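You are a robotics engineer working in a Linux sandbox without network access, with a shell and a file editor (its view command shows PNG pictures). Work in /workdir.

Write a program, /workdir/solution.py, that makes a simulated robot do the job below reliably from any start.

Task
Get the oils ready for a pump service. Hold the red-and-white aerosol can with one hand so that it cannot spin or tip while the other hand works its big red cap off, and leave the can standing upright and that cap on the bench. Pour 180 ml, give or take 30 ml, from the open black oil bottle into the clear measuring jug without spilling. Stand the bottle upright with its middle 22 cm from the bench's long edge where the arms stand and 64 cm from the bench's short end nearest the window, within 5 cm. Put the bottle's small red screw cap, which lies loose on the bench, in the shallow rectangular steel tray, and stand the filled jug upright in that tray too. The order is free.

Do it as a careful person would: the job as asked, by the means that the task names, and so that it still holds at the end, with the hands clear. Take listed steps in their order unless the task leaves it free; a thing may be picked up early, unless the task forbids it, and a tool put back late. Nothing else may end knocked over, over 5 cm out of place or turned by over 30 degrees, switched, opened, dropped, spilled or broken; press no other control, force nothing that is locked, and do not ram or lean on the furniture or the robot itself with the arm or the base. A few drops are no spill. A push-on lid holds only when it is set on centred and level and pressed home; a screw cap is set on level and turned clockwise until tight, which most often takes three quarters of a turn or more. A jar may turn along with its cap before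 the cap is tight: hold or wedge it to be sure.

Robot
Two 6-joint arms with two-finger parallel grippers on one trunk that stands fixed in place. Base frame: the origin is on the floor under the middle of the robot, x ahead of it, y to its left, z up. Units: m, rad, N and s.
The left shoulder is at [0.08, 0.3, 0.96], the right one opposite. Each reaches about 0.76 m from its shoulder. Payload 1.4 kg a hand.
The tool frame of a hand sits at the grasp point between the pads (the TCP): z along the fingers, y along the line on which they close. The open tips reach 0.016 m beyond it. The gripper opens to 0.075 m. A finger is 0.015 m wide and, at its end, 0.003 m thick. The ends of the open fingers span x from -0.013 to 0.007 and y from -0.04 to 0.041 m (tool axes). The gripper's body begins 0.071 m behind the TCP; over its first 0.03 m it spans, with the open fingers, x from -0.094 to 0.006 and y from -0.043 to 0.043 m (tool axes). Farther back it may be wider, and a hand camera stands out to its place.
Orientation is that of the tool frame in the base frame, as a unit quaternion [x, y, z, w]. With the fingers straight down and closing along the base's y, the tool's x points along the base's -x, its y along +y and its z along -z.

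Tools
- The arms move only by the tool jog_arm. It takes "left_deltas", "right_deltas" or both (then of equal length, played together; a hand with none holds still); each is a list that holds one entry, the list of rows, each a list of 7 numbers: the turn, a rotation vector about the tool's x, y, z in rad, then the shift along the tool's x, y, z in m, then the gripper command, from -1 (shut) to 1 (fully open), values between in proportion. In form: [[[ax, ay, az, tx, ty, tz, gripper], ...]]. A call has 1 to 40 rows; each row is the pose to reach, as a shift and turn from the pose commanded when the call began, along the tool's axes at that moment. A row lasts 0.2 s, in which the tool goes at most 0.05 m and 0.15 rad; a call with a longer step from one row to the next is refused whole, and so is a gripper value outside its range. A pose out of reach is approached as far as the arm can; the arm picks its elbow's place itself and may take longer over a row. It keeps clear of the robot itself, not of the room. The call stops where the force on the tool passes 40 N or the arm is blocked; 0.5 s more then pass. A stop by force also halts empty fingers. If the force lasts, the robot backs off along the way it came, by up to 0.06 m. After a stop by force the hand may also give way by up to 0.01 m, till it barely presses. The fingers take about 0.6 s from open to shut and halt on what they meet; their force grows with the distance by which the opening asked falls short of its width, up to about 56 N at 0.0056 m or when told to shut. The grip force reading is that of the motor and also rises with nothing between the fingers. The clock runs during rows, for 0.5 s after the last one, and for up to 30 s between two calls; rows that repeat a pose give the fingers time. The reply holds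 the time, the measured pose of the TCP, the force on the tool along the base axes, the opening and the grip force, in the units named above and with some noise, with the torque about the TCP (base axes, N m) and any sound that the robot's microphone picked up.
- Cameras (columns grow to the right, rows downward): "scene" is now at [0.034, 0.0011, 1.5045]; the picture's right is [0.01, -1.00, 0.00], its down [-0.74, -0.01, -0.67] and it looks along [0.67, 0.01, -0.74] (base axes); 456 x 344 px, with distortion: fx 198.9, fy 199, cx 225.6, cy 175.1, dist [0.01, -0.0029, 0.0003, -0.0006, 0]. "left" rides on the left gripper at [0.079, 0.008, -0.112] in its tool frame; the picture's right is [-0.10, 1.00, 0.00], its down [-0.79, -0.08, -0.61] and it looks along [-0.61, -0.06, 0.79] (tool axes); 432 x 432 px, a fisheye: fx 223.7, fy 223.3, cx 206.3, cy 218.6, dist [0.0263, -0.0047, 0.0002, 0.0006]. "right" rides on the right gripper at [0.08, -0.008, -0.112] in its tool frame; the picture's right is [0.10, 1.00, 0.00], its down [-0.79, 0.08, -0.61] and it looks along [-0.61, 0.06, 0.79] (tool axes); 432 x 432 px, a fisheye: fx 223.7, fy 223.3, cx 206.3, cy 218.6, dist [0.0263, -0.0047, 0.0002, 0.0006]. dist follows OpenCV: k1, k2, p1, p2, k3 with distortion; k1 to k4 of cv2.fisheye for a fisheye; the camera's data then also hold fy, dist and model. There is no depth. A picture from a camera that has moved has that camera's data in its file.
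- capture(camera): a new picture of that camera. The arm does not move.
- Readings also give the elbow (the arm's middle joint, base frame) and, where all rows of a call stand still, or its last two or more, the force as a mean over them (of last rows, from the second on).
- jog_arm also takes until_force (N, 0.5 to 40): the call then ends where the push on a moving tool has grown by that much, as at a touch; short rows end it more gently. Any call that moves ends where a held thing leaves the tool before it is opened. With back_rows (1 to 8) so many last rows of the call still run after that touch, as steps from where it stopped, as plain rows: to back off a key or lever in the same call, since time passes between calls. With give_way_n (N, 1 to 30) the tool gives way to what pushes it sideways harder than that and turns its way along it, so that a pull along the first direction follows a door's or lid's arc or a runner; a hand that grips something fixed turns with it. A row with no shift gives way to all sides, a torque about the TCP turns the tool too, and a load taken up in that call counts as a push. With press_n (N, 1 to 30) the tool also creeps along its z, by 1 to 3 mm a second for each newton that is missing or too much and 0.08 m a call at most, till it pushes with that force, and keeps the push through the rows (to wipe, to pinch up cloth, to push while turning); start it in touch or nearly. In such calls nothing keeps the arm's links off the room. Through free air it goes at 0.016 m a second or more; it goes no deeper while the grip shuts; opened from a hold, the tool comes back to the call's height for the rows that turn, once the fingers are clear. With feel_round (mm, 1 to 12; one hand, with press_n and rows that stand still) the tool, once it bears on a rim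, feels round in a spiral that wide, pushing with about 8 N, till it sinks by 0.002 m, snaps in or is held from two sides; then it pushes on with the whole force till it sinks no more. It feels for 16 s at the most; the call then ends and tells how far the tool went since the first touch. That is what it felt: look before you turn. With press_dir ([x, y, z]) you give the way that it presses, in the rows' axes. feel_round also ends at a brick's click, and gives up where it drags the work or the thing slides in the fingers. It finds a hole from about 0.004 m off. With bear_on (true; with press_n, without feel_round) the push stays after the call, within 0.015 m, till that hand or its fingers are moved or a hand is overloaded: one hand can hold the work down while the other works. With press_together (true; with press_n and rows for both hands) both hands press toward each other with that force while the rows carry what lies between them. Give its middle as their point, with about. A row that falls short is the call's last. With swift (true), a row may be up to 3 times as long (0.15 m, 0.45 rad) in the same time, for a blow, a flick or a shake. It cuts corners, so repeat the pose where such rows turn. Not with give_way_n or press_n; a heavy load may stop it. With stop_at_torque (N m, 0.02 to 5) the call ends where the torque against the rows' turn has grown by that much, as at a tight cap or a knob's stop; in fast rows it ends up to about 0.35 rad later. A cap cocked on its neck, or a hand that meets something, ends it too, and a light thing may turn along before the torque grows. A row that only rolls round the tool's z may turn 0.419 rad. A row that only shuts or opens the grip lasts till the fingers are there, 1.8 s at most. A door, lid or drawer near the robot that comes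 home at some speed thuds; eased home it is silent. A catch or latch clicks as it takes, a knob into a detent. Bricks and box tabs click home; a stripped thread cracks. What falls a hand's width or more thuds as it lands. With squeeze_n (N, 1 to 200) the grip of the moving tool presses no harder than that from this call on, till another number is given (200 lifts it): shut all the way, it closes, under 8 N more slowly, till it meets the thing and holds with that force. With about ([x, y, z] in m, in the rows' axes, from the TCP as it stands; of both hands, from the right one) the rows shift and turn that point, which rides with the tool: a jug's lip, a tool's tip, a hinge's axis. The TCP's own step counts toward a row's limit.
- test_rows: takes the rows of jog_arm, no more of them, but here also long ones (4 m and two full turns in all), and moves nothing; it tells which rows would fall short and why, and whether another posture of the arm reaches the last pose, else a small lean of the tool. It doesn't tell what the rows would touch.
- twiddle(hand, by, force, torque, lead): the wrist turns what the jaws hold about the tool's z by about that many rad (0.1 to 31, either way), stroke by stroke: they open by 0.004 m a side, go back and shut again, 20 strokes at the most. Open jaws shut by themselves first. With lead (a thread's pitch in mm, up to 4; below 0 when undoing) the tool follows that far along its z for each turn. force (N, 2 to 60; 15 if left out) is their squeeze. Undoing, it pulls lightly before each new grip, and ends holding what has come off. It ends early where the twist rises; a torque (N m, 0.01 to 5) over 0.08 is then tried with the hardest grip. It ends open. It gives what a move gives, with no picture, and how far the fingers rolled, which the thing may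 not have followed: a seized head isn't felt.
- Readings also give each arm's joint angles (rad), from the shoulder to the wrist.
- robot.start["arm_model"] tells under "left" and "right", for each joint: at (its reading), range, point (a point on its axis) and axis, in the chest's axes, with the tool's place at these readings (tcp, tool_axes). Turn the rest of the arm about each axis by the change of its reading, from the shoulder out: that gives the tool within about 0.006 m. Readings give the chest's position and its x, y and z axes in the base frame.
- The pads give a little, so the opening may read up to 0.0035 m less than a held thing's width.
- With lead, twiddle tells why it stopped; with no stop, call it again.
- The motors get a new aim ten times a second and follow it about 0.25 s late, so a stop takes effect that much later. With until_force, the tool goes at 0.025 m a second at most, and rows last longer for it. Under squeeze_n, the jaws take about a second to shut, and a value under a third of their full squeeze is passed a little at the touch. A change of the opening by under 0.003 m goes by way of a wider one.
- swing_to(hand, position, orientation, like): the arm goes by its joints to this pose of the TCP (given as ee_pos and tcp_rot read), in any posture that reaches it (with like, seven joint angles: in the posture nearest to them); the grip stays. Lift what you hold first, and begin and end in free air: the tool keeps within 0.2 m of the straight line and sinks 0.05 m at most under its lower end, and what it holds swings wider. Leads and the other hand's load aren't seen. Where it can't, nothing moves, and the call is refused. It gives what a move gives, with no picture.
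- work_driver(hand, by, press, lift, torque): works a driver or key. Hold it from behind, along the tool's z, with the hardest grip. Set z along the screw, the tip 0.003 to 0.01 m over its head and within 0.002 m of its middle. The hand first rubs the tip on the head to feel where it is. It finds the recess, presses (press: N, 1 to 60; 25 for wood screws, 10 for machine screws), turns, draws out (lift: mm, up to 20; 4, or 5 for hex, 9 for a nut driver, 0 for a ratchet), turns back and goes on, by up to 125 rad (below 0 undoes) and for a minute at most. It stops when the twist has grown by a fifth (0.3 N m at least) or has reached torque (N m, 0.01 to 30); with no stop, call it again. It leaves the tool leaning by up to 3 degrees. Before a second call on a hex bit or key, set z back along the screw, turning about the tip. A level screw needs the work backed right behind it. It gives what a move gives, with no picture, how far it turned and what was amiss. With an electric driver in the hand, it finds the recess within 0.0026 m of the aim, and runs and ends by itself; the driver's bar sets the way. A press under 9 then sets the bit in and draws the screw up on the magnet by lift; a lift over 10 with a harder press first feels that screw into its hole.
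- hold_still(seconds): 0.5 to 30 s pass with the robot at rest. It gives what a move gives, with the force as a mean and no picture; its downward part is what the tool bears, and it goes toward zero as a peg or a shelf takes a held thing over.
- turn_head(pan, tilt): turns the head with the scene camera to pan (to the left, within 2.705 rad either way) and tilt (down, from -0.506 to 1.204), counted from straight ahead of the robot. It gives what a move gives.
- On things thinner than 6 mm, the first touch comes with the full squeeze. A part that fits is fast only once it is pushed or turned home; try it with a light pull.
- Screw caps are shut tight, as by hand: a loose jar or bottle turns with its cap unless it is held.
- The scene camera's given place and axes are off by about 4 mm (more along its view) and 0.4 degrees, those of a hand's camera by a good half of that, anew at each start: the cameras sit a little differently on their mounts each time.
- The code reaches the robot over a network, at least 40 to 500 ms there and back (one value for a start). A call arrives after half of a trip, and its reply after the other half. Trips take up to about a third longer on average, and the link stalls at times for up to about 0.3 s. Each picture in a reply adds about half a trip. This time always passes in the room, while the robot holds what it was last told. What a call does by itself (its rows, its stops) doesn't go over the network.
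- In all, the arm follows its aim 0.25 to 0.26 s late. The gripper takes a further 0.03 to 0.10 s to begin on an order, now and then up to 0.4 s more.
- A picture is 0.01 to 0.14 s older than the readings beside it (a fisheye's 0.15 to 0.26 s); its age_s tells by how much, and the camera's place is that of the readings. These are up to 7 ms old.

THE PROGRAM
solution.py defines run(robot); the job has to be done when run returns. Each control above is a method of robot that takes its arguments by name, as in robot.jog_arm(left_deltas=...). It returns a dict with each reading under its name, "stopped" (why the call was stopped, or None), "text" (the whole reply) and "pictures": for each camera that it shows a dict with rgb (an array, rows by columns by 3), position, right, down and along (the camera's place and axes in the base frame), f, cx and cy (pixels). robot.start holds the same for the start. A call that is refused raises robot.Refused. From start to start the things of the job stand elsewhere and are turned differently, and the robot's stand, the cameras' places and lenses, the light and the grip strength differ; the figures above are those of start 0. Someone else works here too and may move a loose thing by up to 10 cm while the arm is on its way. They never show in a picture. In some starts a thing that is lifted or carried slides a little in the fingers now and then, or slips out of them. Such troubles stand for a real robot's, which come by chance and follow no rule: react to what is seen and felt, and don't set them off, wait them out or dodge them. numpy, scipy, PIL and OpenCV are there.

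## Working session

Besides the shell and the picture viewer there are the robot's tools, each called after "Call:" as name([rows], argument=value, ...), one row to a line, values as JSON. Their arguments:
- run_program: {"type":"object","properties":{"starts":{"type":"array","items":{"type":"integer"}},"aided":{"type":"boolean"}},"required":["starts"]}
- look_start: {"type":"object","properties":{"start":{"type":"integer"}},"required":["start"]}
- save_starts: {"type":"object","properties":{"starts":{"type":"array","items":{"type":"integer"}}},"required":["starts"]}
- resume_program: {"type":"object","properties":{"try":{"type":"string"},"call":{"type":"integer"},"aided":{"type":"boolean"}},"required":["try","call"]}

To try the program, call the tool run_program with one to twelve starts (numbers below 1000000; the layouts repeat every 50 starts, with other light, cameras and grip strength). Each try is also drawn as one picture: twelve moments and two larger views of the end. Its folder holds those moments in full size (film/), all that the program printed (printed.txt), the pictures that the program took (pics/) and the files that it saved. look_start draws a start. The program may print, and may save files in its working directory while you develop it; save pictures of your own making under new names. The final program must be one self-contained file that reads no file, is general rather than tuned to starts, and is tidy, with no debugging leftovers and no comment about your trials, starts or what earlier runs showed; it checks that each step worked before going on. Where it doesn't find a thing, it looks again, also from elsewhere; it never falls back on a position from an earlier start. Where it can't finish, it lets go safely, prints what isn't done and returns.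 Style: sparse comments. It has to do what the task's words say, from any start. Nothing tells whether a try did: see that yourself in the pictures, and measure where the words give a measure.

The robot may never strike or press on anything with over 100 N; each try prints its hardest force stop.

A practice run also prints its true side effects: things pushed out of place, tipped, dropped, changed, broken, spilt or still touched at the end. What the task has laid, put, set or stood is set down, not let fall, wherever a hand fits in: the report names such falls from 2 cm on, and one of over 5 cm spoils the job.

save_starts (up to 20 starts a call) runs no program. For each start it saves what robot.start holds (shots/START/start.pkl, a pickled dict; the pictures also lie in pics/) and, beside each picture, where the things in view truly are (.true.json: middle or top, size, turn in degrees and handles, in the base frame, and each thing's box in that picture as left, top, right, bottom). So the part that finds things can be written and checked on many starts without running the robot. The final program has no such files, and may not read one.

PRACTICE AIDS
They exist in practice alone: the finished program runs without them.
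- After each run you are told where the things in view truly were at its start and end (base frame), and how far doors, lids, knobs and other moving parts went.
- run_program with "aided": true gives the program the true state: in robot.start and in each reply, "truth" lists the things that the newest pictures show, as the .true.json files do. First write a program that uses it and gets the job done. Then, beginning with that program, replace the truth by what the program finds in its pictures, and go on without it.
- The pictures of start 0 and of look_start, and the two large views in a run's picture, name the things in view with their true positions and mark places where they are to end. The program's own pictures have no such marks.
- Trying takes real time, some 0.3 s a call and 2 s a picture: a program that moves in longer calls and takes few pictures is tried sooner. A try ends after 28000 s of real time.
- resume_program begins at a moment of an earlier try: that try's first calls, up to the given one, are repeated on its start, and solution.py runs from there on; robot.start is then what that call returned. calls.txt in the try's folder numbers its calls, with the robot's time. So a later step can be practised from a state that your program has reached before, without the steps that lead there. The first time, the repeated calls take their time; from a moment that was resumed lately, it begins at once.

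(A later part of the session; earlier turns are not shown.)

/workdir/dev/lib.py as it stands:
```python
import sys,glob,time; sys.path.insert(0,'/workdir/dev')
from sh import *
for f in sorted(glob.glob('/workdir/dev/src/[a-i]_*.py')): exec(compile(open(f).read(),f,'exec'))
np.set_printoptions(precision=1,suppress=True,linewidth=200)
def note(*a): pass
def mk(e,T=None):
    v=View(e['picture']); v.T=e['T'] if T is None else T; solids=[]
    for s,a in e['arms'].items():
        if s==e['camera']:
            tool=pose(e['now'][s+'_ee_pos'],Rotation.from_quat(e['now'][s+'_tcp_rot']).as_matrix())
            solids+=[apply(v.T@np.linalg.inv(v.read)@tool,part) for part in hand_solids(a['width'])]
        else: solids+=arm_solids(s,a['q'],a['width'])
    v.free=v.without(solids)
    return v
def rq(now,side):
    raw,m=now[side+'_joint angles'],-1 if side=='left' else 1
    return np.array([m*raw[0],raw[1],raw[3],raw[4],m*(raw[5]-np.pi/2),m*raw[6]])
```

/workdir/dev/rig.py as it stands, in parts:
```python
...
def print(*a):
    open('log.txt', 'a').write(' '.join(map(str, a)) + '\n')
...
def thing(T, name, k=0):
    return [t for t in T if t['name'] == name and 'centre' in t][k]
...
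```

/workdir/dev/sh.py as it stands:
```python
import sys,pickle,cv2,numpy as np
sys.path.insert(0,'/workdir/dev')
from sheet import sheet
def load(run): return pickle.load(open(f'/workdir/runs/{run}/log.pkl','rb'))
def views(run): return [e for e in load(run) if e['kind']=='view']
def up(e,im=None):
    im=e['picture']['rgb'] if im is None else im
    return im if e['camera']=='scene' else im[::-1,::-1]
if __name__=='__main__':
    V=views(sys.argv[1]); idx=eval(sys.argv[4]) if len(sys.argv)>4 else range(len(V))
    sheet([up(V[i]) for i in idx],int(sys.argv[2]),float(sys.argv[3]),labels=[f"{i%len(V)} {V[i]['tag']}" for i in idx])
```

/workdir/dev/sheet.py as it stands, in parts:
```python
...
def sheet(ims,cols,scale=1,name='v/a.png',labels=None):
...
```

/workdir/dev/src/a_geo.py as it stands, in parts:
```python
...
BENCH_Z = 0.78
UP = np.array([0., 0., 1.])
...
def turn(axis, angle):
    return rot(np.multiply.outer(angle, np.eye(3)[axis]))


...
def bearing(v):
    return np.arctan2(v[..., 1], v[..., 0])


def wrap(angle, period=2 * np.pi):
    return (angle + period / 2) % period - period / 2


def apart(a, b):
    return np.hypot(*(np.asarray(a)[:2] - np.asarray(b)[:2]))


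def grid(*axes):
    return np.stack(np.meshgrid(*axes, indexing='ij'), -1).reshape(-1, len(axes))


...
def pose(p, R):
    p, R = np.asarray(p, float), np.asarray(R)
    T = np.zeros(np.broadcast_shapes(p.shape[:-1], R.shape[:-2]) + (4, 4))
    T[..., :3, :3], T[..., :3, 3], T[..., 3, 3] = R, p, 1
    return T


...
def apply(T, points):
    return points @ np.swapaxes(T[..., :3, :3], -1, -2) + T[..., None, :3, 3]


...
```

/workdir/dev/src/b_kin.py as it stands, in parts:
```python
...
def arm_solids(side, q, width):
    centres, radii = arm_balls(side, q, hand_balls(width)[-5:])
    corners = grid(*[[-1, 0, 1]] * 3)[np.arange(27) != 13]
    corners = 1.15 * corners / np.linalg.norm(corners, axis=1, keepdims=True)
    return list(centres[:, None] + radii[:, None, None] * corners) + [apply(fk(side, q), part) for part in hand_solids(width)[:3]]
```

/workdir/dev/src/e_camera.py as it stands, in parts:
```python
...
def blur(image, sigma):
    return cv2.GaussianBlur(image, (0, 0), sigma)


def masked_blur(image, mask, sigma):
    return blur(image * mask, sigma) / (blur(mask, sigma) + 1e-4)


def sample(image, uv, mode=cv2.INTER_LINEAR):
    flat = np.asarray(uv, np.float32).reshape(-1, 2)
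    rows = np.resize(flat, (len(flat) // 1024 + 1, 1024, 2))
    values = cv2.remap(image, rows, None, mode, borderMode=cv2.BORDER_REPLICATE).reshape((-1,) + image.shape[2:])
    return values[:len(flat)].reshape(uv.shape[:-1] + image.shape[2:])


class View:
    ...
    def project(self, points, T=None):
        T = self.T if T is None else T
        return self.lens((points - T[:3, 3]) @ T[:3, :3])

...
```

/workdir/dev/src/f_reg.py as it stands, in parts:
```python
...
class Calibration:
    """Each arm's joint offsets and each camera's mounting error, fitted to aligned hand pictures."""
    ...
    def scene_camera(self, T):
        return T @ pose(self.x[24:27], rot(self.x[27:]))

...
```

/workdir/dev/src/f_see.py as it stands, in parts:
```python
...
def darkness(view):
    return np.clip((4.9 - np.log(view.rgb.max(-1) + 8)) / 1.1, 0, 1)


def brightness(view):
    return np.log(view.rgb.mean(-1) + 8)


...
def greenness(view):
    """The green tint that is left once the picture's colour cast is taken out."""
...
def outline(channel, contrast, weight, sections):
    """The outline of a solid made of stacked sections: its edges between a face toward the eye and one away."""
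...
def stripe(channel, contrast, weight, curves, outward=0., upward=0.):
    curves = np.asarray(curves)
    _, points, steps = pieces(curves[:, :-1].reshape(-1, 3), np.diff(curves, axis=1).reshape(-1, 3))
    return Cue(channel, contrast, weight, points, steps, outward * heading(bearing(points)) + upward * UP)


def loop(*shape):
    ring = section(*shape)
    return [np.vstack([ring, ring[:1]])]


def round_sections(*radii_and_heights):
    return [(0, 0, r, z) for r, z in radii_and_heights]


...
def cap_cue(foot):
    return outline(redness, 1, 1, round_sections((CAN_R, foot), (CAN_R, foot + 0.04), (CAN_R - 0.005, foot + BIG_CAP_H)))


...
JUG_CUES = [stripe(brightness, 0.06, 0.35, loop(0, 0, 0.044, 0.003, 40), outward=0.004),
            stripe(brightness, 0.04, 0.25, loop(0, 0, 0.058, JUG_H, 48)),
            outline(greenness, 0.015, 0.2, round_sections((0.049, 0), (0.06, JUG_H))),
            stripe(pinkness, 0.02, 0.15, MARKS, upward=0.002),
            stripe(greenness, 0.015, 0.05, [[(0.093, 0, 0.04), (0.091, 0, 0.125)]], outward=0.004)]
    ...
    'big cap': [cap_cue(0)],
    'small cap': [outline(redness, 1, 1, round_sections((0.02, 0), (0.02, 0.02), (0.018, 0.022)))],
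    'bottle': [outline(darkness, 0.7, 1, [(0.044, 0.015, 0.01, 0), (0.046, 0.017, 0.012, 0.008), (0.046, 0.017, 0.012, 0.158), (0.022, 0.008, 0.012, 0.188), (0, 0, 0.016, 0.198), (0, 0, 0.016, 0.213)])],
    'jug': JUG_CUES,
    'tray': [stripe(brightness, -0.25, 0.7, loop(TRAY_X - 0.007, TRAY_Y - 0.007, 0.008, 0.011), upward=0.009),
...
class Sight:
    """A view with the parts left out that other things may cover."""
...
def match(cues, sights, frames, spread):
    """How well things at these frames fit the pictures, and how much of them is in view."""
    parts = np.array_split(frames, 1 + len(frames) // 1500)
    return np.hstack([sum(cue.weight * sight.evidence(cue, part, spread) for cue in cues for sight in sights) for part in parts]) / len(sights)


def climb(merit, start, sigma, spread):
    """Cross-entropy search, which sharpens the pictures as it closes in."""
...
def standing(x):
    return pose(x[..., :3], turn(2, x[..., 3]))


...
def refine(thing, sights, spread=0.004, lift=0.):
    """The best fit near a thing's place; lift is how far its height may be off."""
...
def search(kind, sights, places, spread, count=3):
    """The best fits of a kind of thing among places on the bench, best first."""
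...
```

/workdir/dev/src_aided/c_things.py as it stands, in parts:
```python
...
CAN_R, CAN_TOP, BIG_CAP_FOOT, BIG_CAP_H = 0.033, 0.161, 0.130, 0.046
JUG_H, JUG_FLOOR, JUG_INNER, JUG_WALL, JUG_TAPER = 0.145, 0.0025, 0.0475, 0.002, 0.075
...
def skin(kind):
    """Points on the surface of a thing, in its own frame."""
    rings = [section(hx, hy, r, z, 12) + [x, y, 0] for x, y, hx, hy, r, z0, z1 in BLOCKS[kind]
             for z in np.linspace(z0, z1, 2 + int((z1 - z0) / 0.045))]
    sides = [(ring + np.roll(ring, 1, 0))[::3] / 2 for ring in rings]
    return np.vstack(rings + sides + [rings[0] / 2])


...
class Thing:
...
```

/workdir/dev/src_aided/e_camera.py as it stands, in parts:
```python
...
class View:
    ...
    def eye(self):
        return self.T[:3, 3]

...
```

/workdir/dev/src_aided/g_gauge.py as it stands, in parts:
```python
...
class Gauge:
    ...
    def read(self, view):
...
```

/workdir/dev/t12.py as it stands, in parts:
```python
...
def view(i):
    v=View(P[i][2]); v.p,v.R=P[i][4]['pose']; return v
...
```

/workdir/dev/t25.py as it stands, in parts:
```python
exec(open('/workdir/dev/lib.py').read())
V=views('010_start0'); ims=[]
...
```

View /workdir/v/a.png

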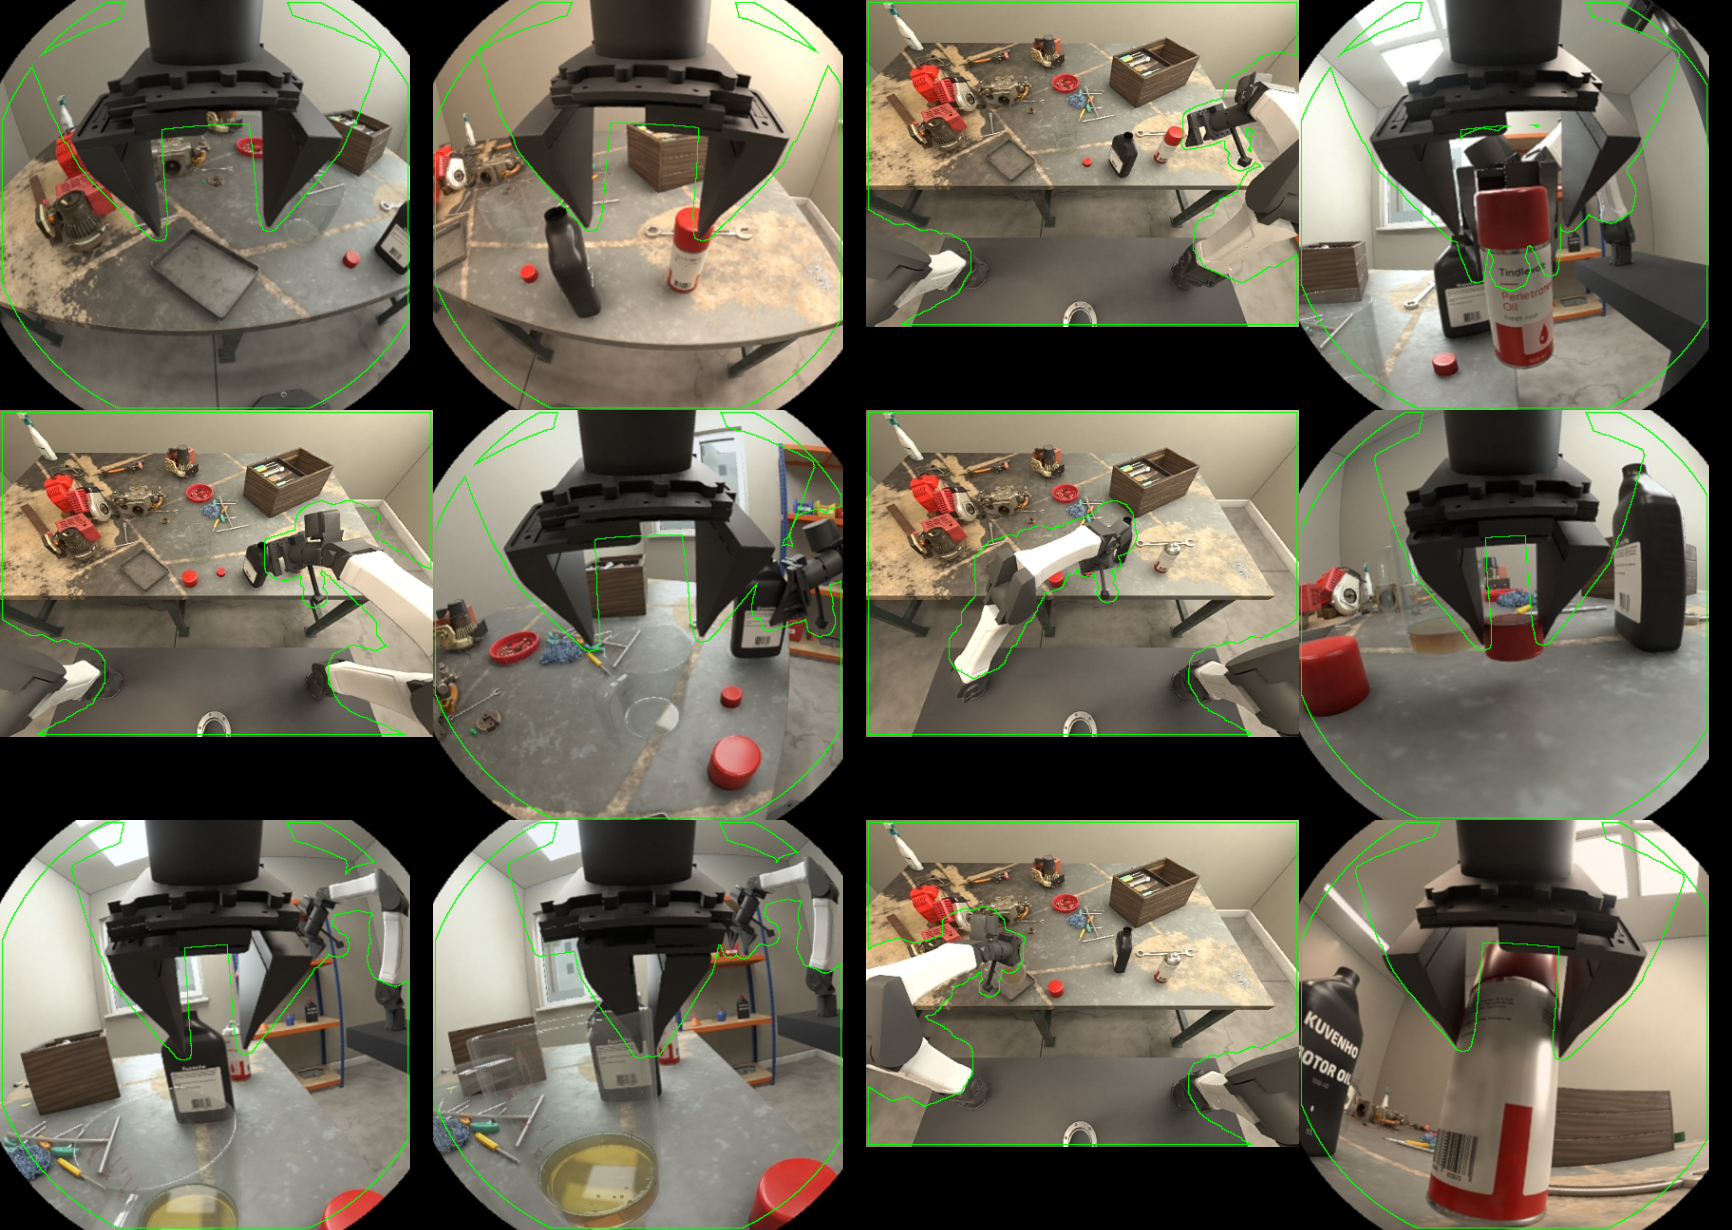

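```bash
cd /workdir && python - <<'E'
p='dev/lib.py'; s=open(p).read()
s=s.replace("else: solids+=arm_solids(s,a['q'],a['width'])","else: v.covers+=arm_solids(s,a['q'],a['width'])").replace("; solids=[]","; solids=[]; v.covers=[]")
s+='''
def sight(v,at,others=()):
    d=np.linalg.norm(at+.05*UP-v.eye)
    return Sight(v,[c for c in v.covers+[apply(t.frame,skin(t.kind)) for t in others] if np.linalg.norm(c.mean(0)-v.eye)<d])
def survey(V):
    v=mk(V[3]); v.rgb=np.mean([V[i]['picture']['rgb'] for i in (1,2,3)],0).astype('f4'); return v
RUNS=sorted(p.split('/')[-1] for p in glob.glob('/workdir/runs/01[02]_*'))
def err(f,t):
    per={'jug':2*np.pi,'bottle':np.pi,'tray':np.pi}.get(f.thing.kind)
    return '%.2f/%.2f [%4.0f%4.0f%s]'%(f.quality,f.share,*(1e3*(f.thing.at[:2]-t[:2])),'%4.0f°'%np.degrees(wrap(f.thing.yaw-t[3],per)) if per else '')
'''
open(p,'w').write(s)
E
cat > dev/t26.py <<'E'
exec(open('/workdir/dev/lib.py').read())
for run in RUNS:
    V=views(run); v=survey(V); tr=V[3]['truth']; found=[]; out=[]
    for kind,step in (('can',.01),('bottle',.014),('small cap',.008),('tray',.008),('jug',.004)):
        t0=time.time(); places=grid(tr['edge']+np.arange(.02,.42,step),np.arange(-.6,.6,step),[BENCH_Z])
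        F=search(kind,[Sight(v,v.covers+[apply(t.frame,skin(t.kind)) for t in found])],places,step*.7)
        if kind in('can','bottle','small cap'): found.append(F[0].thing)
        other=[f for f in F if apart(f.thing.at,F[0].thing.at)>.02]
        out.append(f"{kind[:3]} {err(F[0],tr[kind])} {other[0].quality if other else 0:.2f} {time.time()-t0:.0f}s")
    print(run[-2:],' | '.join(out),flush=True)
E
python dev/t26.py
```

```text
t0 can 0.60/1.00 [  -1   3] 0.40 0s | bot 0.48/1.00 [  -3   5  -9°] 0.21 1s | sma 0.57/1.00 [   0   3] 0.34 0s | tra 0.49/1.00 [  -2   5  -0°] 0.30 2s | jug 0.58/1.00 [ 152 486 108°] 0.47 2s
t1 can 0.58/1.00 [   0  -5] 0.39 0s | bot 0.53/1.00 [   1  -5   7°] 0.00 1s | sma 0.57/1.00 [  -0  -4] 0.00 0s | tra 0.62/1.00 [  -1  -2   1°] 0.32 3s | jug 0.59/1.00 [ 259 443-136°] 0.44 3s
52 can 0.61/1.00 [   3   1] 0.39 0s | bot 0.48/1.00 [   7   4   8°] 0.18 1s | sma 0.59/1.00 [   3   4] 0.00 0s | tra 0.55/1.00 [   3   6  -1°] 0.36 3s | jug 0.54/1.00 [   7   2   4°] 0.39 3s
53 can 0.58/1.00 [  -8  -0] 0.41 0s | bot 0.48/1.00 [ -10  -1   7°] 0.00 1s | sma 0.58/1.00 [  -8   0] 0.34 0s | tra 0.39/1.00 [ -11   6   1°] 0.28 3s | jug 0.62/1.00 [ 185 476 -73°] 0.41 3s
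54 can 0.62/1.00 [  -3   3] 0.38 0s | bot 0.46/1.00 [  -1   1  -8°] 0.00 1s | sma 0.60/0.81 [  -2   3] 0.33 0s | tra 0.34/1.00 [  -0   1  -0°] 0.30 3s | jug 0.51/1.00 [  -4   2 -21°] 0.45 3s
55 can 0.60/1.00 [   4  -6] 0.39 0s | bot 0.42/1.00 [   4  -4  -8°] 0.00 1s | sma 0.57/1.00 [   4  -4] 0.34 0s | tra 0.42/1.00 [   5  -4  -0°] 0.29 3s | jug 0.61/1.00 [ 232 458-149°] 0.46 3s
56 can 0.59/1.00 [   7  -1] 0.43 0s | bot 0.45/1.00 [   5   2  -7°] 0.00 1s | sma 0.60/1.00 [   6   0] 0.00 0s | tra 0.38/1.00 [   5   3   2°] 0.30 3s | jug 0.59/1.00 [ 280 445-179°] 0.45 2s
57 can 0.58/1.00 [   3  -7] 0.38 0s | bot 0.49/1.00 [   5  -6  -8°] 0.00 1s | sma 0.56/1.00 [   1  -5] 0.33 0s | tra 0.50/1.00 [  -1  -0   0°] 0.39 3s | jug 0.61/1.00 [ 165 447  98°] 0.42 3s
58 can 0.59/1.00 [   4  -1] 0.40 0s | bot 0.49/0.84 [   2  -3  -7°] 0.00 1s | sma 0.56/1.00 [   4  -2] 0.34 0s | tra 0.42/1.00 [   6  -0  -0°] 0.28 2s | jug 0.61/1.00 [ 189 462 -72°] 0.40 2s
59 can 0.59/1.00 [   5  -0] 0.41 0s | bot 0.47/1.00 [   0   4  -7°] 0.00 1s | sma 0.57/1.00 [   3   6] 0.00 0s | tra 0.59/1.00 [   6  12  -0°] 0.36 3s | jug 0.47/1.00 [  76 455 111°] 0.38 3s
60 can 0.60/1.00 [   0  -2] 0.38 0s | bot 0.46/0.99 [   1  -2  12°] 0.17 1s | sma 0.58/1.00 [  -1  -2] 0.34 0s | tra 0.54/1.00 [  -1  -3  -1°] 0.29 3s | jug 0.60/1.00 [ 153 488 105°] 0.48 3s
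61 can 0.59/1.00 [  -3   5] 0.39 0s | bot 0.51/1.00 [  -2   5  -8°] 0.28 1s | sma 0.57/1.00 [  -2   4] 0.34 0s | tra 0.50/1.00 [  -3   5  -0°] 0.35 3s | jug 0.50/1.00 [ 119 442-163°] 0.40 3s
62 can 0.46/1.00 [  -2  -1] 0.39 0s | bot 0.50/0.85 [   1  -2  17°] 0.17 1s | sma 0.50/1.00 [  -2   1] 0.34 0s | tra 0.53/1.00 [  -5  19  -1°] 0.26 3s | jug 0.56/1.00 [ 260 436  10°] 0.38 3s
63 can 0.59/1.00 [   4  -5] 0.42 0s | bot 0.42/1.00 [   1  -4   7°] 0.00 1s | sma 0.58/1.00 [   5  -3] 0.00 0s | tra 0.56/1.00 [   9   0  -0°] 0.00 3s | jug 0.62/1.00 [ 197 432  29°] 0.46 2s
```

```bash
cd /workdir && cat > dev/t27.py <<'E'
exec(open('/workdir/dev/lib.py').read())
from scipy.optimize import minimize
def data(kind):
    D=[]
    for run in RUNS:
        for i,e in enumerate(views(run)):
            if e['camera']=='scene' or kind not in e['seen'] or e['tag'] in('pour',): continue
            t=e['seen'][kind]; at=np.r_[t[:2],BENCH_Z]; v=mk(e)
            if t[4]>1 or any(a['held'] for a in e['arms'].values()) or np.linalg.norm(at-v.eye)>.42: continue
            if kind=='can' and 'big cap' in e['things']: continue
            oth=[Thing(k,a,y) for n,(k,a,y) in e['things'].items() if n not in (kind,'jug','tray')]
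            s=sight(v,at,oth); x=np.r_[at,t[3]]
            if match(CUES[kind],[s],standing(x[None]),.002)[1,0]>.75: D.append([s,x,x.copy()])
    return D
def fitshape(kind,make,p,sd):
    D=data(kind); print(kind,len(D)); p=np.array(p,float)
    for it in range(4):
        cues=make(p/1e3)
        for d in D:
            d[2]=climb(lambda x,sh:match(cues,[d[0]],standing(x),sh)[0]-.003*(((x-d[1])[:,:3]/.005)**2).sum(1),d[2],[.003,.003,.002,0],.003)
        def f(p,sh):
            c=make(p/1e3); return -np.mean([match(c,[d[0]],standing(d[2][None]),sh)[0,0] for d in D])
        for sh in ((.003,.001) if it==0 else (.001,)):
            for j in range(len(p)):
                c=[p+k*sd*np.eye(len(p))[j] for k in (-3,-1.5,-.5,0,.5,1.5,3)]; c=[x for x in c if (x>=0).all()]; p=min(c,key=lambda q:f(q,sh))
        E=np.array([np.r_[(d[2]-d[1])[:3]@turn(2,bearing(d[1][:3]-d[0].view.eye))] for d in D])*1e3
        print(p,'%.3f'%-f(p,.001),'err',E.mean(0),E.std(0),flush=True); sd*=.7
k=sys.argv[1]
if k=='bottle':
    fitshape(k,lambda p:[outline(darkness,.7,1,[(p[0]-p[2]-p[3],p[1]-p[2]-p[3],p[2],0),(p[0]-p[2],p[1]-p[2],p[2],p[4]),(p[0]-p[2],p[1]-p[2],p[2],p[5]),(p[6]-p[8],p[7]-p[8],p[8],p[9]),(p[10]-p[8],p[11]-p[8],p[8],p[12]),(0,0,p[13],p[14]),(0,0,p[13],p[15])])],[58,29,12,3,8,155,48,26,12,172,30,20,188,16,198,215],1.5)
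if k=='can':
    fitshape(k,lambda p:[outline(redness,1,1,round_sections((p[0],p[1]),(p[2],p[3]),(p[4],.176)))],[33,130,33,170,28],.7)
if k=='small cap':
    fitshape(k,lambda p:[outline(redness,1,1,round_sections((p[0],0),(p[1],p[2]),(p[3],p[4])))],[20,20,19,18,22],.4)
if k=='tray':
    fitshape(k,lambda p:[stripe(brightness,-.25,.7,loop(p[0]-p[2],p[1]-p[2],p[2],p[3]),upward=p[4]),stripe(brightness,.2,.3,loop(p[5]-p[2],p[6]-p[2],p[2],p[7]))],[93,66,8,11,9,93,66,22],.8)
E
(python dev/t27.py bottle; python dev/t27.py "small cap") > /tmp/a.txt 2>&1 & (python dev/t27.py can; python dev/t27.py tray) > /tmp/b.txt 2>&1; wait; cat /tmp/a.txt /tmp/b.txt
```

```text
bottle 35
[ 58.   28.2  12.    2.2   8.  152.8  43.5  25.2  16.5 172.8  27.8  23.  187.2  17.5 201.  215. ] 0.332 err [ 5.2  0.8 -5.8] [5.8 4.7 3.4]
[ 57.5  27.7  12.5   0.7   8.5 153.3  43.   24.7  17.  173.3  27.8  23.  187.2  17.5 201.  215.5] 0.406 err [ 9.6  1.6 -7.3] [6.8 4.7 2.9]
[ 57.5  27.4  12.9   0.3   8.5 153.6  42.6  24.7  17.4 173.3  27.8  23.  187.2  17.1 201.4 215.9] 0.428 err [ 8.5  1.6 -6.9] [6.1 4.4 3. ]
[ 57.5  27.1  13.7   0.3   8.5 153.9  42.4  24.7  17.6 173.3  27.8  23.  187.2  17.1 201.4 215.9] 0.435 err [ 7.6  1.6 -6.6] [6.1 4.4 2.9]
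small cap 85
[19.8 19.8 19.6 18.  22. ] 0.547 err [ 3.8  0.8 -2.2] [5.6 5.3 3. ]
[19.7 19.7 19.6 18.  22. ] 0.548 err [ 3.   0.8 -1.6] [5.6 5.3 3.1]
[19.6 19.7 19.6 18.  22. ] 0.549 err [ 2.3  0.8 -0.8] [5.6 5.3 3.2]
[19.5 19.7 19.5 18.1 21.9] 0.549 err [ 2.   0.8 -0.6] [5.6 5.3 3.3]
can 48
[ 32.3 128.6  32.3 172.1  28.7] 0.482 err [ 1.5 -1.5  1.5] [4.4 3.3 3.5]
[ 32.3 128.6  32.3 172.3  28.7] 0.493 err [ 2.  -1.4  1.3] [4.6 3.2 3.9]
[ 32.3 128.6  32.3 172.3  28.7] 0.494 err [ 2.  -1.4  1.2] [4.5 3.2 3.9]
[ 32.3 128.6  32.3 172.3  28.7] 0.494 err [ 2.  -1.4  1.2] [4.5 3.2 3.9]
tray 37
[93.  66.   8.   7.4 11.4 93.  66.  23.2] 0.692 err [-1.3 -0.6  3.6] [4.  4.  2.9]
[93.  66.   8.   5.7 13.1 93.  66.  23.5] 0.710 err [-1.5 -0.4  3.4] [4.  3.9 3.1]
[93.  66.   8.   5.1 13.7 93.  66.2 23.7] 0.714 err [-1.5 -0.3  3.3] [3.9 3.9 3.1]
[93.  66.   8.   4.7 14.1 93.  66.2 23.8] 0.716 err [-1.3 -0.3  3. ] [4.  3.9 3. ]
```

```bash
cd /workdir && cat >> dev/lib.py <<'E'
def crop(v,p,half,size=400,marks=(),gain=1):
    z=(p-v.eye)/np.linalg.norm(p-v.eye); x=np.cross(z,UP); x/=np.linalg.norm(x); y=np.cross(z,x)
    g=np.linspace(-half,half,size); im=np.clip(gain*sample(v.rgb,v.project(p+g[None,:,None]*x+g[:,None,None]*y),cv2.INTER_CUBIC),0,255).astype('u1')
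    for cues,T,col in marks:
        e=np.linalg.inv(T)@np.r_[v.eye,1]
        for c in cues:
            k=np.ones(len(c.points),bool) if c.faces is None else np.not_equal(*((f*(e[:3]-c.points)).sum(1)>0 for f in c.faces))
            r=apply(T,c.points[k])-v.eye; r=r/(r@z)[:,None]*np.linalg.norm(p-v.eye)
            for a,b in zip(r@x,r@y): cv2.circle(im,(int(round((a+half)/2/half*(size-1))),int(round((b+half)/2/half*(size-1)))),1,col,-1)
    return im
E
cat > dev/t28.py <<'E'
exec(open('/workdir/dev/lib.py').read())
ims=[]
for run in RUNS[2:]:
    e=views(run)[14]; v=mk(e); t=e['truth']['bottle']; x=np.r_[t[:2],BENCH_Z,t[3]]
    ims.append(crop(v,x[:3]+.11*UP,.14,400,[(CUES['bottle'],standing(x),(0,255,0))],1.5))
sheet(ims,4)
E
python dev/t28.py
```

```text
(no output)
```

View /workdir/v/a.png

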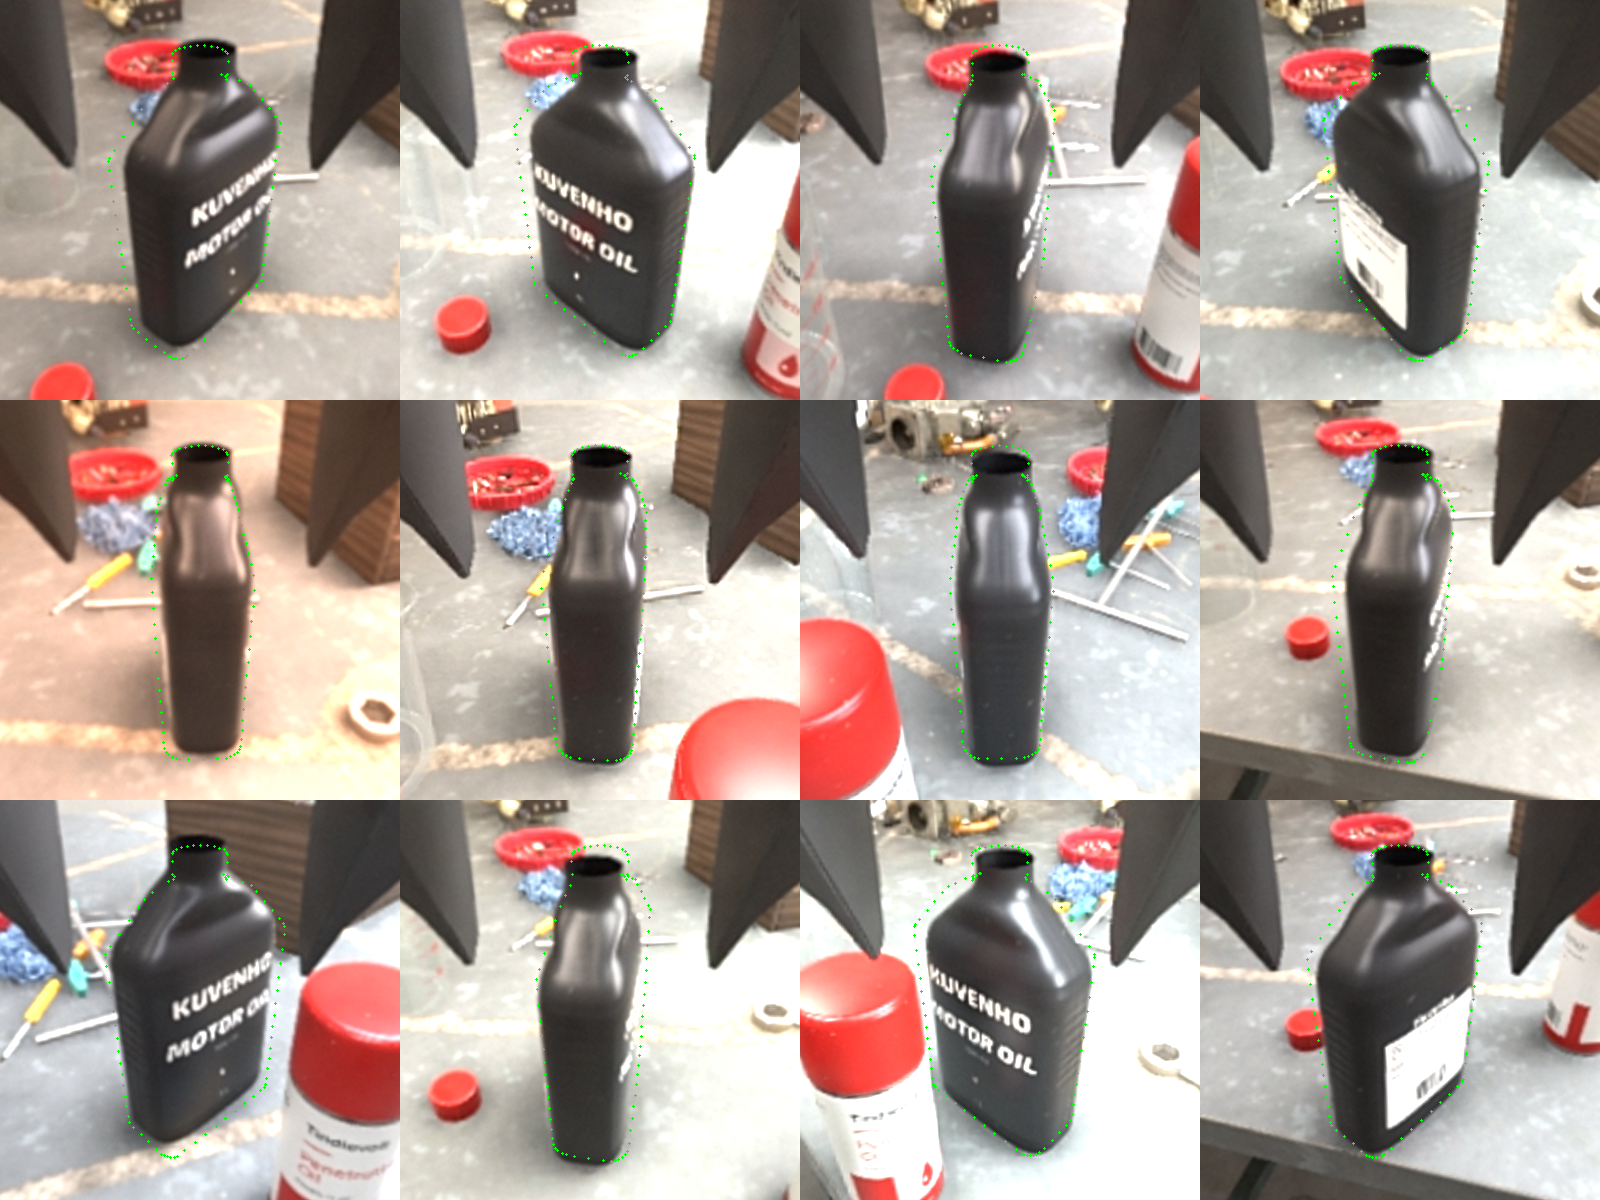

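```bash
cd /workdir && sed -i 's/np.clip((4.9 - np.log(view.rgb.max(-1) + 8)) \/ 1.1, 0, 1)/np.clip((5.2 - np.log(view.rgb.max(-1) + 8)) \/ 1.3, 0, 1)/' dev/src/f_see.py && sed -i 's/\[58,29,12,3,8,155,48,26,12,172,30,20,188,16,198,215\],1.5/[57,28,20,3,6,147,47,25,18,167,28,19,187,16,197,213],1./; s/\[.003,.003,.002,0\],.003/[.003,.003,.002*(kind!="bottle"),0],.003/' dev/t27.py && python dev/t27.py bottle
```

```text
bottle 35
[ 57.5  27.5  19.5   3.    5.5 150.5  46.   24.   18.5 167.   26.5  21.  186.   16.5 197.5 212. ] 0.364 err [-0.6  1.8  0. ] [6.1 4.3 0. ]
[ 57.9  27.1  19.1   2.6   5.8 152.6  46.   24.   18.5 167.   26.5  21.  186.   16.5 197.5 211.7] 0.374 err [-0.4  1.7  0. ] [6.  4.3 0. ]
[ 58.1  26.9  19.1   2.4   5.8 152.6  46.   23.8  18.7 167.   26.5  21.2 185.8  16.5 197.5 211.4] 0.378 err [-0.6  1.6  0. ] [5.6 4.2 0. ]
[ 58.3  26.7  18.6   2.2   5.7 152.6  46.   23.8  18.9 167.   26.5  21.2 185.8  16.5 198.  211.2] 0.380 err [-0.4  1.7  0. ] [5.8 4.2 0. ]
```

```bash
cd /workdir && python - <<'E'
p='dev/src/f_see.py'; s=open(p).read()
import re
a=s.index("    'bottle': [outline("); b=s.index("    'jug': JUG_CUES")
s=s[:a]+"""    'bottle': [outline(darkness, 0.7, 1, [(0.037, 0.006, 0.019, 0), (0.0393, 0.008, 0.019, 0.006), (0.0393, 0.008, 0.019, 0.1525), (0.027, 0.005, 0.019, 0.167),
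                                          (0.0075, 0.002, 0.019, 0.186), (0, 0, 0.0165, 0.198), (0, 0, 0.0165, 0.2115)])],
"""+s[b:]
s=s.replace("round_sections((CAN_R, foot), (CAN_R, foot + 0.04), (CAN_R - 0.005, foot + BIG_CAP_H))","round_sections((0.0325, foot), (0.0325, foot + 0.042), (0.029, foot + BIG_CAP_H))")
s=s.replace("round_sections((0.02, 0), (0.02, 0.02), (0.018, 0.022))","round_sections((0.0196, 0), (0.0196, 0.0195), (0.018, 0.022))")
open(p,'w').write(s)
E
cat > dev/t29.py <<'E'
exec(open('/workdir/dev/lib.py').read())
kind=sys.argv[1]; rng=np.random.default_rng(1)
for run in RUNS[2:]:
    V=views(run); out=[]; S=[]
    for i in eval(sys.argv[2]):
        e=V[i]; v=survey(V) if i==3 else mk(e)
        if i==3: c=Calibration(); c.x=V[-1]['x']; v.T=c.scene_camera(v.read)
        t=e['truth'][kind]; at=np.r_[t[:2],BENCH_Z]
        s=sight(v,at,[Thing(k,a,y) for n,(k,a,y) in V[4]['things'].items() if n not in (kind,'jug','tray')]); S.append(s)
        out.append(err(refine(Thing(kind,at+[*rng.normal(0,.005,2),0],t[3]+rng.normal(0,.1)),[s],.005),t))
    out.append('all '+err(refine(Thing(kind,at+[*rng.normal(0,.005,2),0],t[3]+rng.normal(0,.1)),S,.005),t))
    print(run[-2:],' | '.join(out))
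E
python dev/t29.py bottle 3,7,8,9,14
```

```text
52 0.52/1.00 [  10  -1   1°] | 0.49/0.44 [   9   1  -2°] | 0.47/0.71 [  10   1  -1°] | 0.40/1.00 [  11  -0  -3°] | 0.40/1.00 [   9  -2  -2°] | all 0.43/0.82 [   9  -1  -1°]
53 0.59/1.00 [   4  -4   2°] | 0.46/0.42 [   5  -4  -4°] | 0.46/0.76 [   2  -4   1°] | 0.51/0.79 [   1  -4   1°] | 0.50/0.99 [   3  -4   1°] | all 0.49/0.79 [   2  -4   0°]
54 0.50/0.96 [  -2  -0  -4°] | 0.42/0.66 [  -4  -0  -0°] | 0.36/0.65 [  -2   0  -0°] | 0.39/0.69 [  -3  -0   1°] | 0.38/1.00 [  -3   0   2°] | all 0.39/0.79 [  -3   0   0°]
55 0.53/1.00 [  -1   1   3°] | 0.41/0.32 [  12 -10 -17°] | 0.39/0.59 [   1  -0   3°] | 0.38/0.63 [   5  -1   3°] | 0.42/1.00 [   2  -0   1°] | all 0.40/0.73 [   1  -0   3°]
56 0.51/1.00 [   5   2   0°] | 0.32/0.28 [  10   4   5°] | 0.40/0.70 [  10   2   0°] | 0.27/0.51 [  14  -0   1°] | 0.40/1.00 [   8  -1   0°] | all 0.39/0.70 [   9   1   1°]
57 0.53/1.00 [  -2  -3  -5°] | 0.20/0.15 [   1  -2  -4°] | 0.36/0.29 [   1  10  20°] | 0.51/0.54 [  -1  -1   7°] | 0.45/1.00 [  -1  -1  -0°] | all 0.42/0.59 [   2  -2  -0°]
58 0.60/0.83 [  -2  -3  -0°] | 0.46/0.30 [   7  -5  -7°] | 0.38/0.30 [  -1  -1  -0°] | 0.40/0.43 [  -1  -2   2°] | 0.45/1.00 [  -3  -4   0°] | all 0.48/0.56 [  -1  -2   1°]
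59 0.52/1.00 [   4  -1  -3°] | 0.49/1.00 [   3   2  -2°] | 0.41/0.77 [   1  10  -1°] | 0.52/0.75 [   2   5  -1°] | 0.41/1.00 [   5  -1   2°] | all 0.38/0.90 [   2  -1   1°]
60 0.58/1.00 [   3   2   1°] | 0.39/0.26 [   2  -4 -10°] | 0.17/0.17 [   8  -3 -15°] | 0.53/0.42 [  11  -3  -1°] | 0.40/1.00 [   9   2  -1°] | all 0.42/0.56 [   9   1  -1°]
61 0.54/1.00 [  -6   6  -1°] | 0.41/0.73 [  -4   3   3°] | 0.42/0.85 [  -4   3  -0°] | 0.35/0.72 [  -6   6  -0°] | 0.39/1.00 [ -11   1   4°] | all 0.38/0.85 [  -4   4   3°]
62 0.60/0.83 [   4  -5   3°] | 0.49/0.70 [   3  -3  -0°] | 0.34/0.40 [   6  -3   0°] | 0.54/0.57 [   3  -2  -2°] | 0.50/1.00 [   1  -3  -1°] | all 0.48/0.69 [   2  -3  -2°]
63 0.55/1.00 [   1  -4   3°] | 0.56/0.74 [   0  -3  -1°] | 0.47/0.81 [  -1  -3  -1°] | 0.48/0.77 [   0  -6   0°] | 0.42/1.00 [   1  -2  -3°] | all 0.43/0.86 [  -0  -3  -0°]
```

```bash
cd /workdir && cat > dev/t30.py <<'E'
exec(open('/workdir/dev/lib.py').read())
def faint(k,c,w=5):
    def f(view):
        g=brightness(view); d=g-masked_blur(g,view.free,4)
        return d/np.sqrt(c*c+k*blur(d*d,w))
    return f
def green2(view):
    g=greenness(view).astype('f4'); d=blur(g,1)-masked_blur(g,view.free,8); return g/np.sqrt(.01**2+2*blur(d*d,5))
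def pink2(view):
    r,g,b=np.moveaxis(np.log(view.rgb+8),-1,0); p=r-g-.5*(g-b); d=p-masked_blur(p,view.free,4); return d/np.sqrt(.01**2+2*blur(d*d,5))
def fine(view):
    g=brightness(view); d=g-blur(g,1.2); return blur(np.tanh(np.abs(d)/.04),.5)
F1=faint(4,.04); base=loop(0,0,.044,.003,40); rim=loop(0,0,.058,JUG_H,48); sil=round_sections((.049,0),(.06,JUG_H))
C=[stripe(brightness,.06,1,base,outward=.004),stripe(F1,.6,1,base,outward=.004),stripe(F1,.6,1,loop(0,0,.046,.001,40),outward=.001),
   stripe(brightness,.04,1,rim),stripe(F1,.5,1,rim),stripe(fine,.3,1,rim),stripe(fine,.3,1,loop(0,0,.043,.005,40),outward=.002),
   outline(greenness,.015,1,sil),outline(green2,.7,1,sil),outline(F1,-.5,1,round_sections((.045,.01),(.055,.14))),outline(brightness,-.05,1,sil)]
out=[]
for run in RUNS[2:][int(sys.argv[1])::2]:
    V=views(run)
    for i in (3,4,5,6,8,9,11,12,13,14):
        e=V[i]
        if 'jug' not in e['seen']: continue
        v=survey(V) if i==3 else mk(e); t=e['seen']['jug']; at=np.r_[t[:2],BENCH_Z]
        s=sight(v,at,[Thing(k,a,y) for n,(k,a,y) in V[4]['things'].items() if n not in ('jug','tray')])
        a=np.arange(-.15,.151,.003); P=at+grid(a,a,[0]); T=pose(P,np.eye(3))
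        M=np.array([match([c],[s],T,.0015) for c in C]).reshape(len(C),2,len(a),len(a))
        out.append((run,i,M.astype('f2'),np.linalg.norm(at-v.eye)))
pickle.dump(out,open(f'/tmp/jug{sys.argv[1]}.pkl','wb'))
E
export OMP_NUM_THREADS=1 OPENBLAS_NUM_THREADS=1; time (python dev/t30.py 0 & python dev/t30.py 1; wait)
cat > dev/t31.py <<'E'
import pickle,numpy as np
from scipy.optimize import minimize
from scipy.special import logsumexp
np.set_printoptions(precision=2,suppress=True,linewidth=200)
D=sum((pickle.load(open(f'/tmp/jug{k}.pkl','rb')) for k in (0,1)),[]); a=np.arange(-.15,.151,.003); r=np.hypot(*np.meshgrid(a,a)).ravel(); T,F=r<.014,r>.022
for name,sel in (('scene',lambda i,d:i==3),('near',lambda i,d:i!=3 and d<.42),('far',lambda i,d:i!=3 and d>=.42)):
    X=[(run,i,M[:,0].reshape(len(M),-1).astype('f4')) for run,i,M,d in D if sel(i,d) and M[0,1,50,50]>.7]
    print(name,len(X)); print(' true',np.mean([x[:,T].max(1) for *_,x in X],0)); print(' fals',np.mean([x[:,F].max(1) for *_,x in X],0))
    def loss(w):
        L,G=0,0
        for *_,x in X:
            s=w@x; lt,la=logsumexp(s[T]),logsumexp(s[T|F]); L+=la-lt; G=G+x[:,T|F]@np.exp(s[T|F]-la)-x[:,T]@np.exp(s[T]-lt)
        return L/len(X)+3e-4*w@w,G/len(X)+6e-4*w
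    w=minimize(loss,np.ones(11)*3,jac=True,bounds=[(0,None)]*11).x; print(' w',w,w.sum()); w/=w.sum()
    R=sorted((round(float((w@x)[T].max()),2),round(float((w@x)[F].max()),2),run[-2:],i) for run,i,x in X); print(' worst',R[:8],'maxfalse',max(x[1] for x in R),'wrong',sum(x[0]<=x[1] for x in R))
E
python dev/t31.py
```

```text
scene 12
 true [0.6  0.55 0.48 0.48 0.39 0.27 0.31 0.28 0.41 0.43 0.39]
 fals [0.53 0.38 0.34 0.52 0.3  0.27 0.34 0.29 0.34 0.32 0.44]
 w [5.99 7.38 6.65 3.81 4.76 2.6  0.   3.87 6.08 4.3  0.  ] 45.448115637188046
 worst [(0.29, 0.2, '63', 3), (0.33, 0.19, '62', 3), (0.34, 0.2, '59', 3), (0.42, 0.2, '58', 3), (0.42, 0.23, '61', 3), (0.43, 0.17, '53', 3), (0.44, 0.17, '60', 3), (0.44, 0.2, '57', 3)] maxfalse 0.23 wrong 0
near 65
 true [0.68 0.64 0.45 0.31 0.22 0.14 0.33 0.21 0.31 0.25 0.32]
 fals [0.43 0.31 0.25 0.41 0.24 0.2  0.26 0.19 0.24 0.25 0.38]
 w [ 8.97 12.06  0.84  0.    0.39  0.    2.35  3.86  6.63  1.15  4.49] 40.73233363169926
 worst [(0.26, 0.21, '62', 13), (0.28, 0.17, '63', 6), (0.28, 0.23, '52', 13), (0.29, 0.16, '63', 5), (0.31, 0.15, '61', 13), (0.31, 0.19, '63', 13), (0.32, 0.18, '63', 11), (0.32, 0.19, '60', 12)] maxfalse 0.26 wrong 0
far 35
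 true [0.51 0.52 0.41 0.35 0.21 0.13 0.23 0.18 0.26 0.29 0.24]
 fals [0.45 0.32 0.25 0.47 0.27 0.22 0.25 0.2  0.25 0.26 0.4 ]
 w [ 6.53 15.06  2.86  6.    3.35  0.24  0.23  3.   11.53 10.99  0.  ] 59.78466464303149
 worst [(0.13, 0.17, '59', 8), (0.15, 0.15, '56', 8), (0.17, 0.16, '60', 9), (0.21, 0.14, '61', 9), (0.21, 0.16, '61', 14), (0.22, 0.19, '59', 9), (0.23, 0.17, '59', 14), (0.24, 0.16, '52', 14)] maxfalse 0.24 wrong 2
real	2m22.934s
user	4m37.828s
sys	0m1.929s
```

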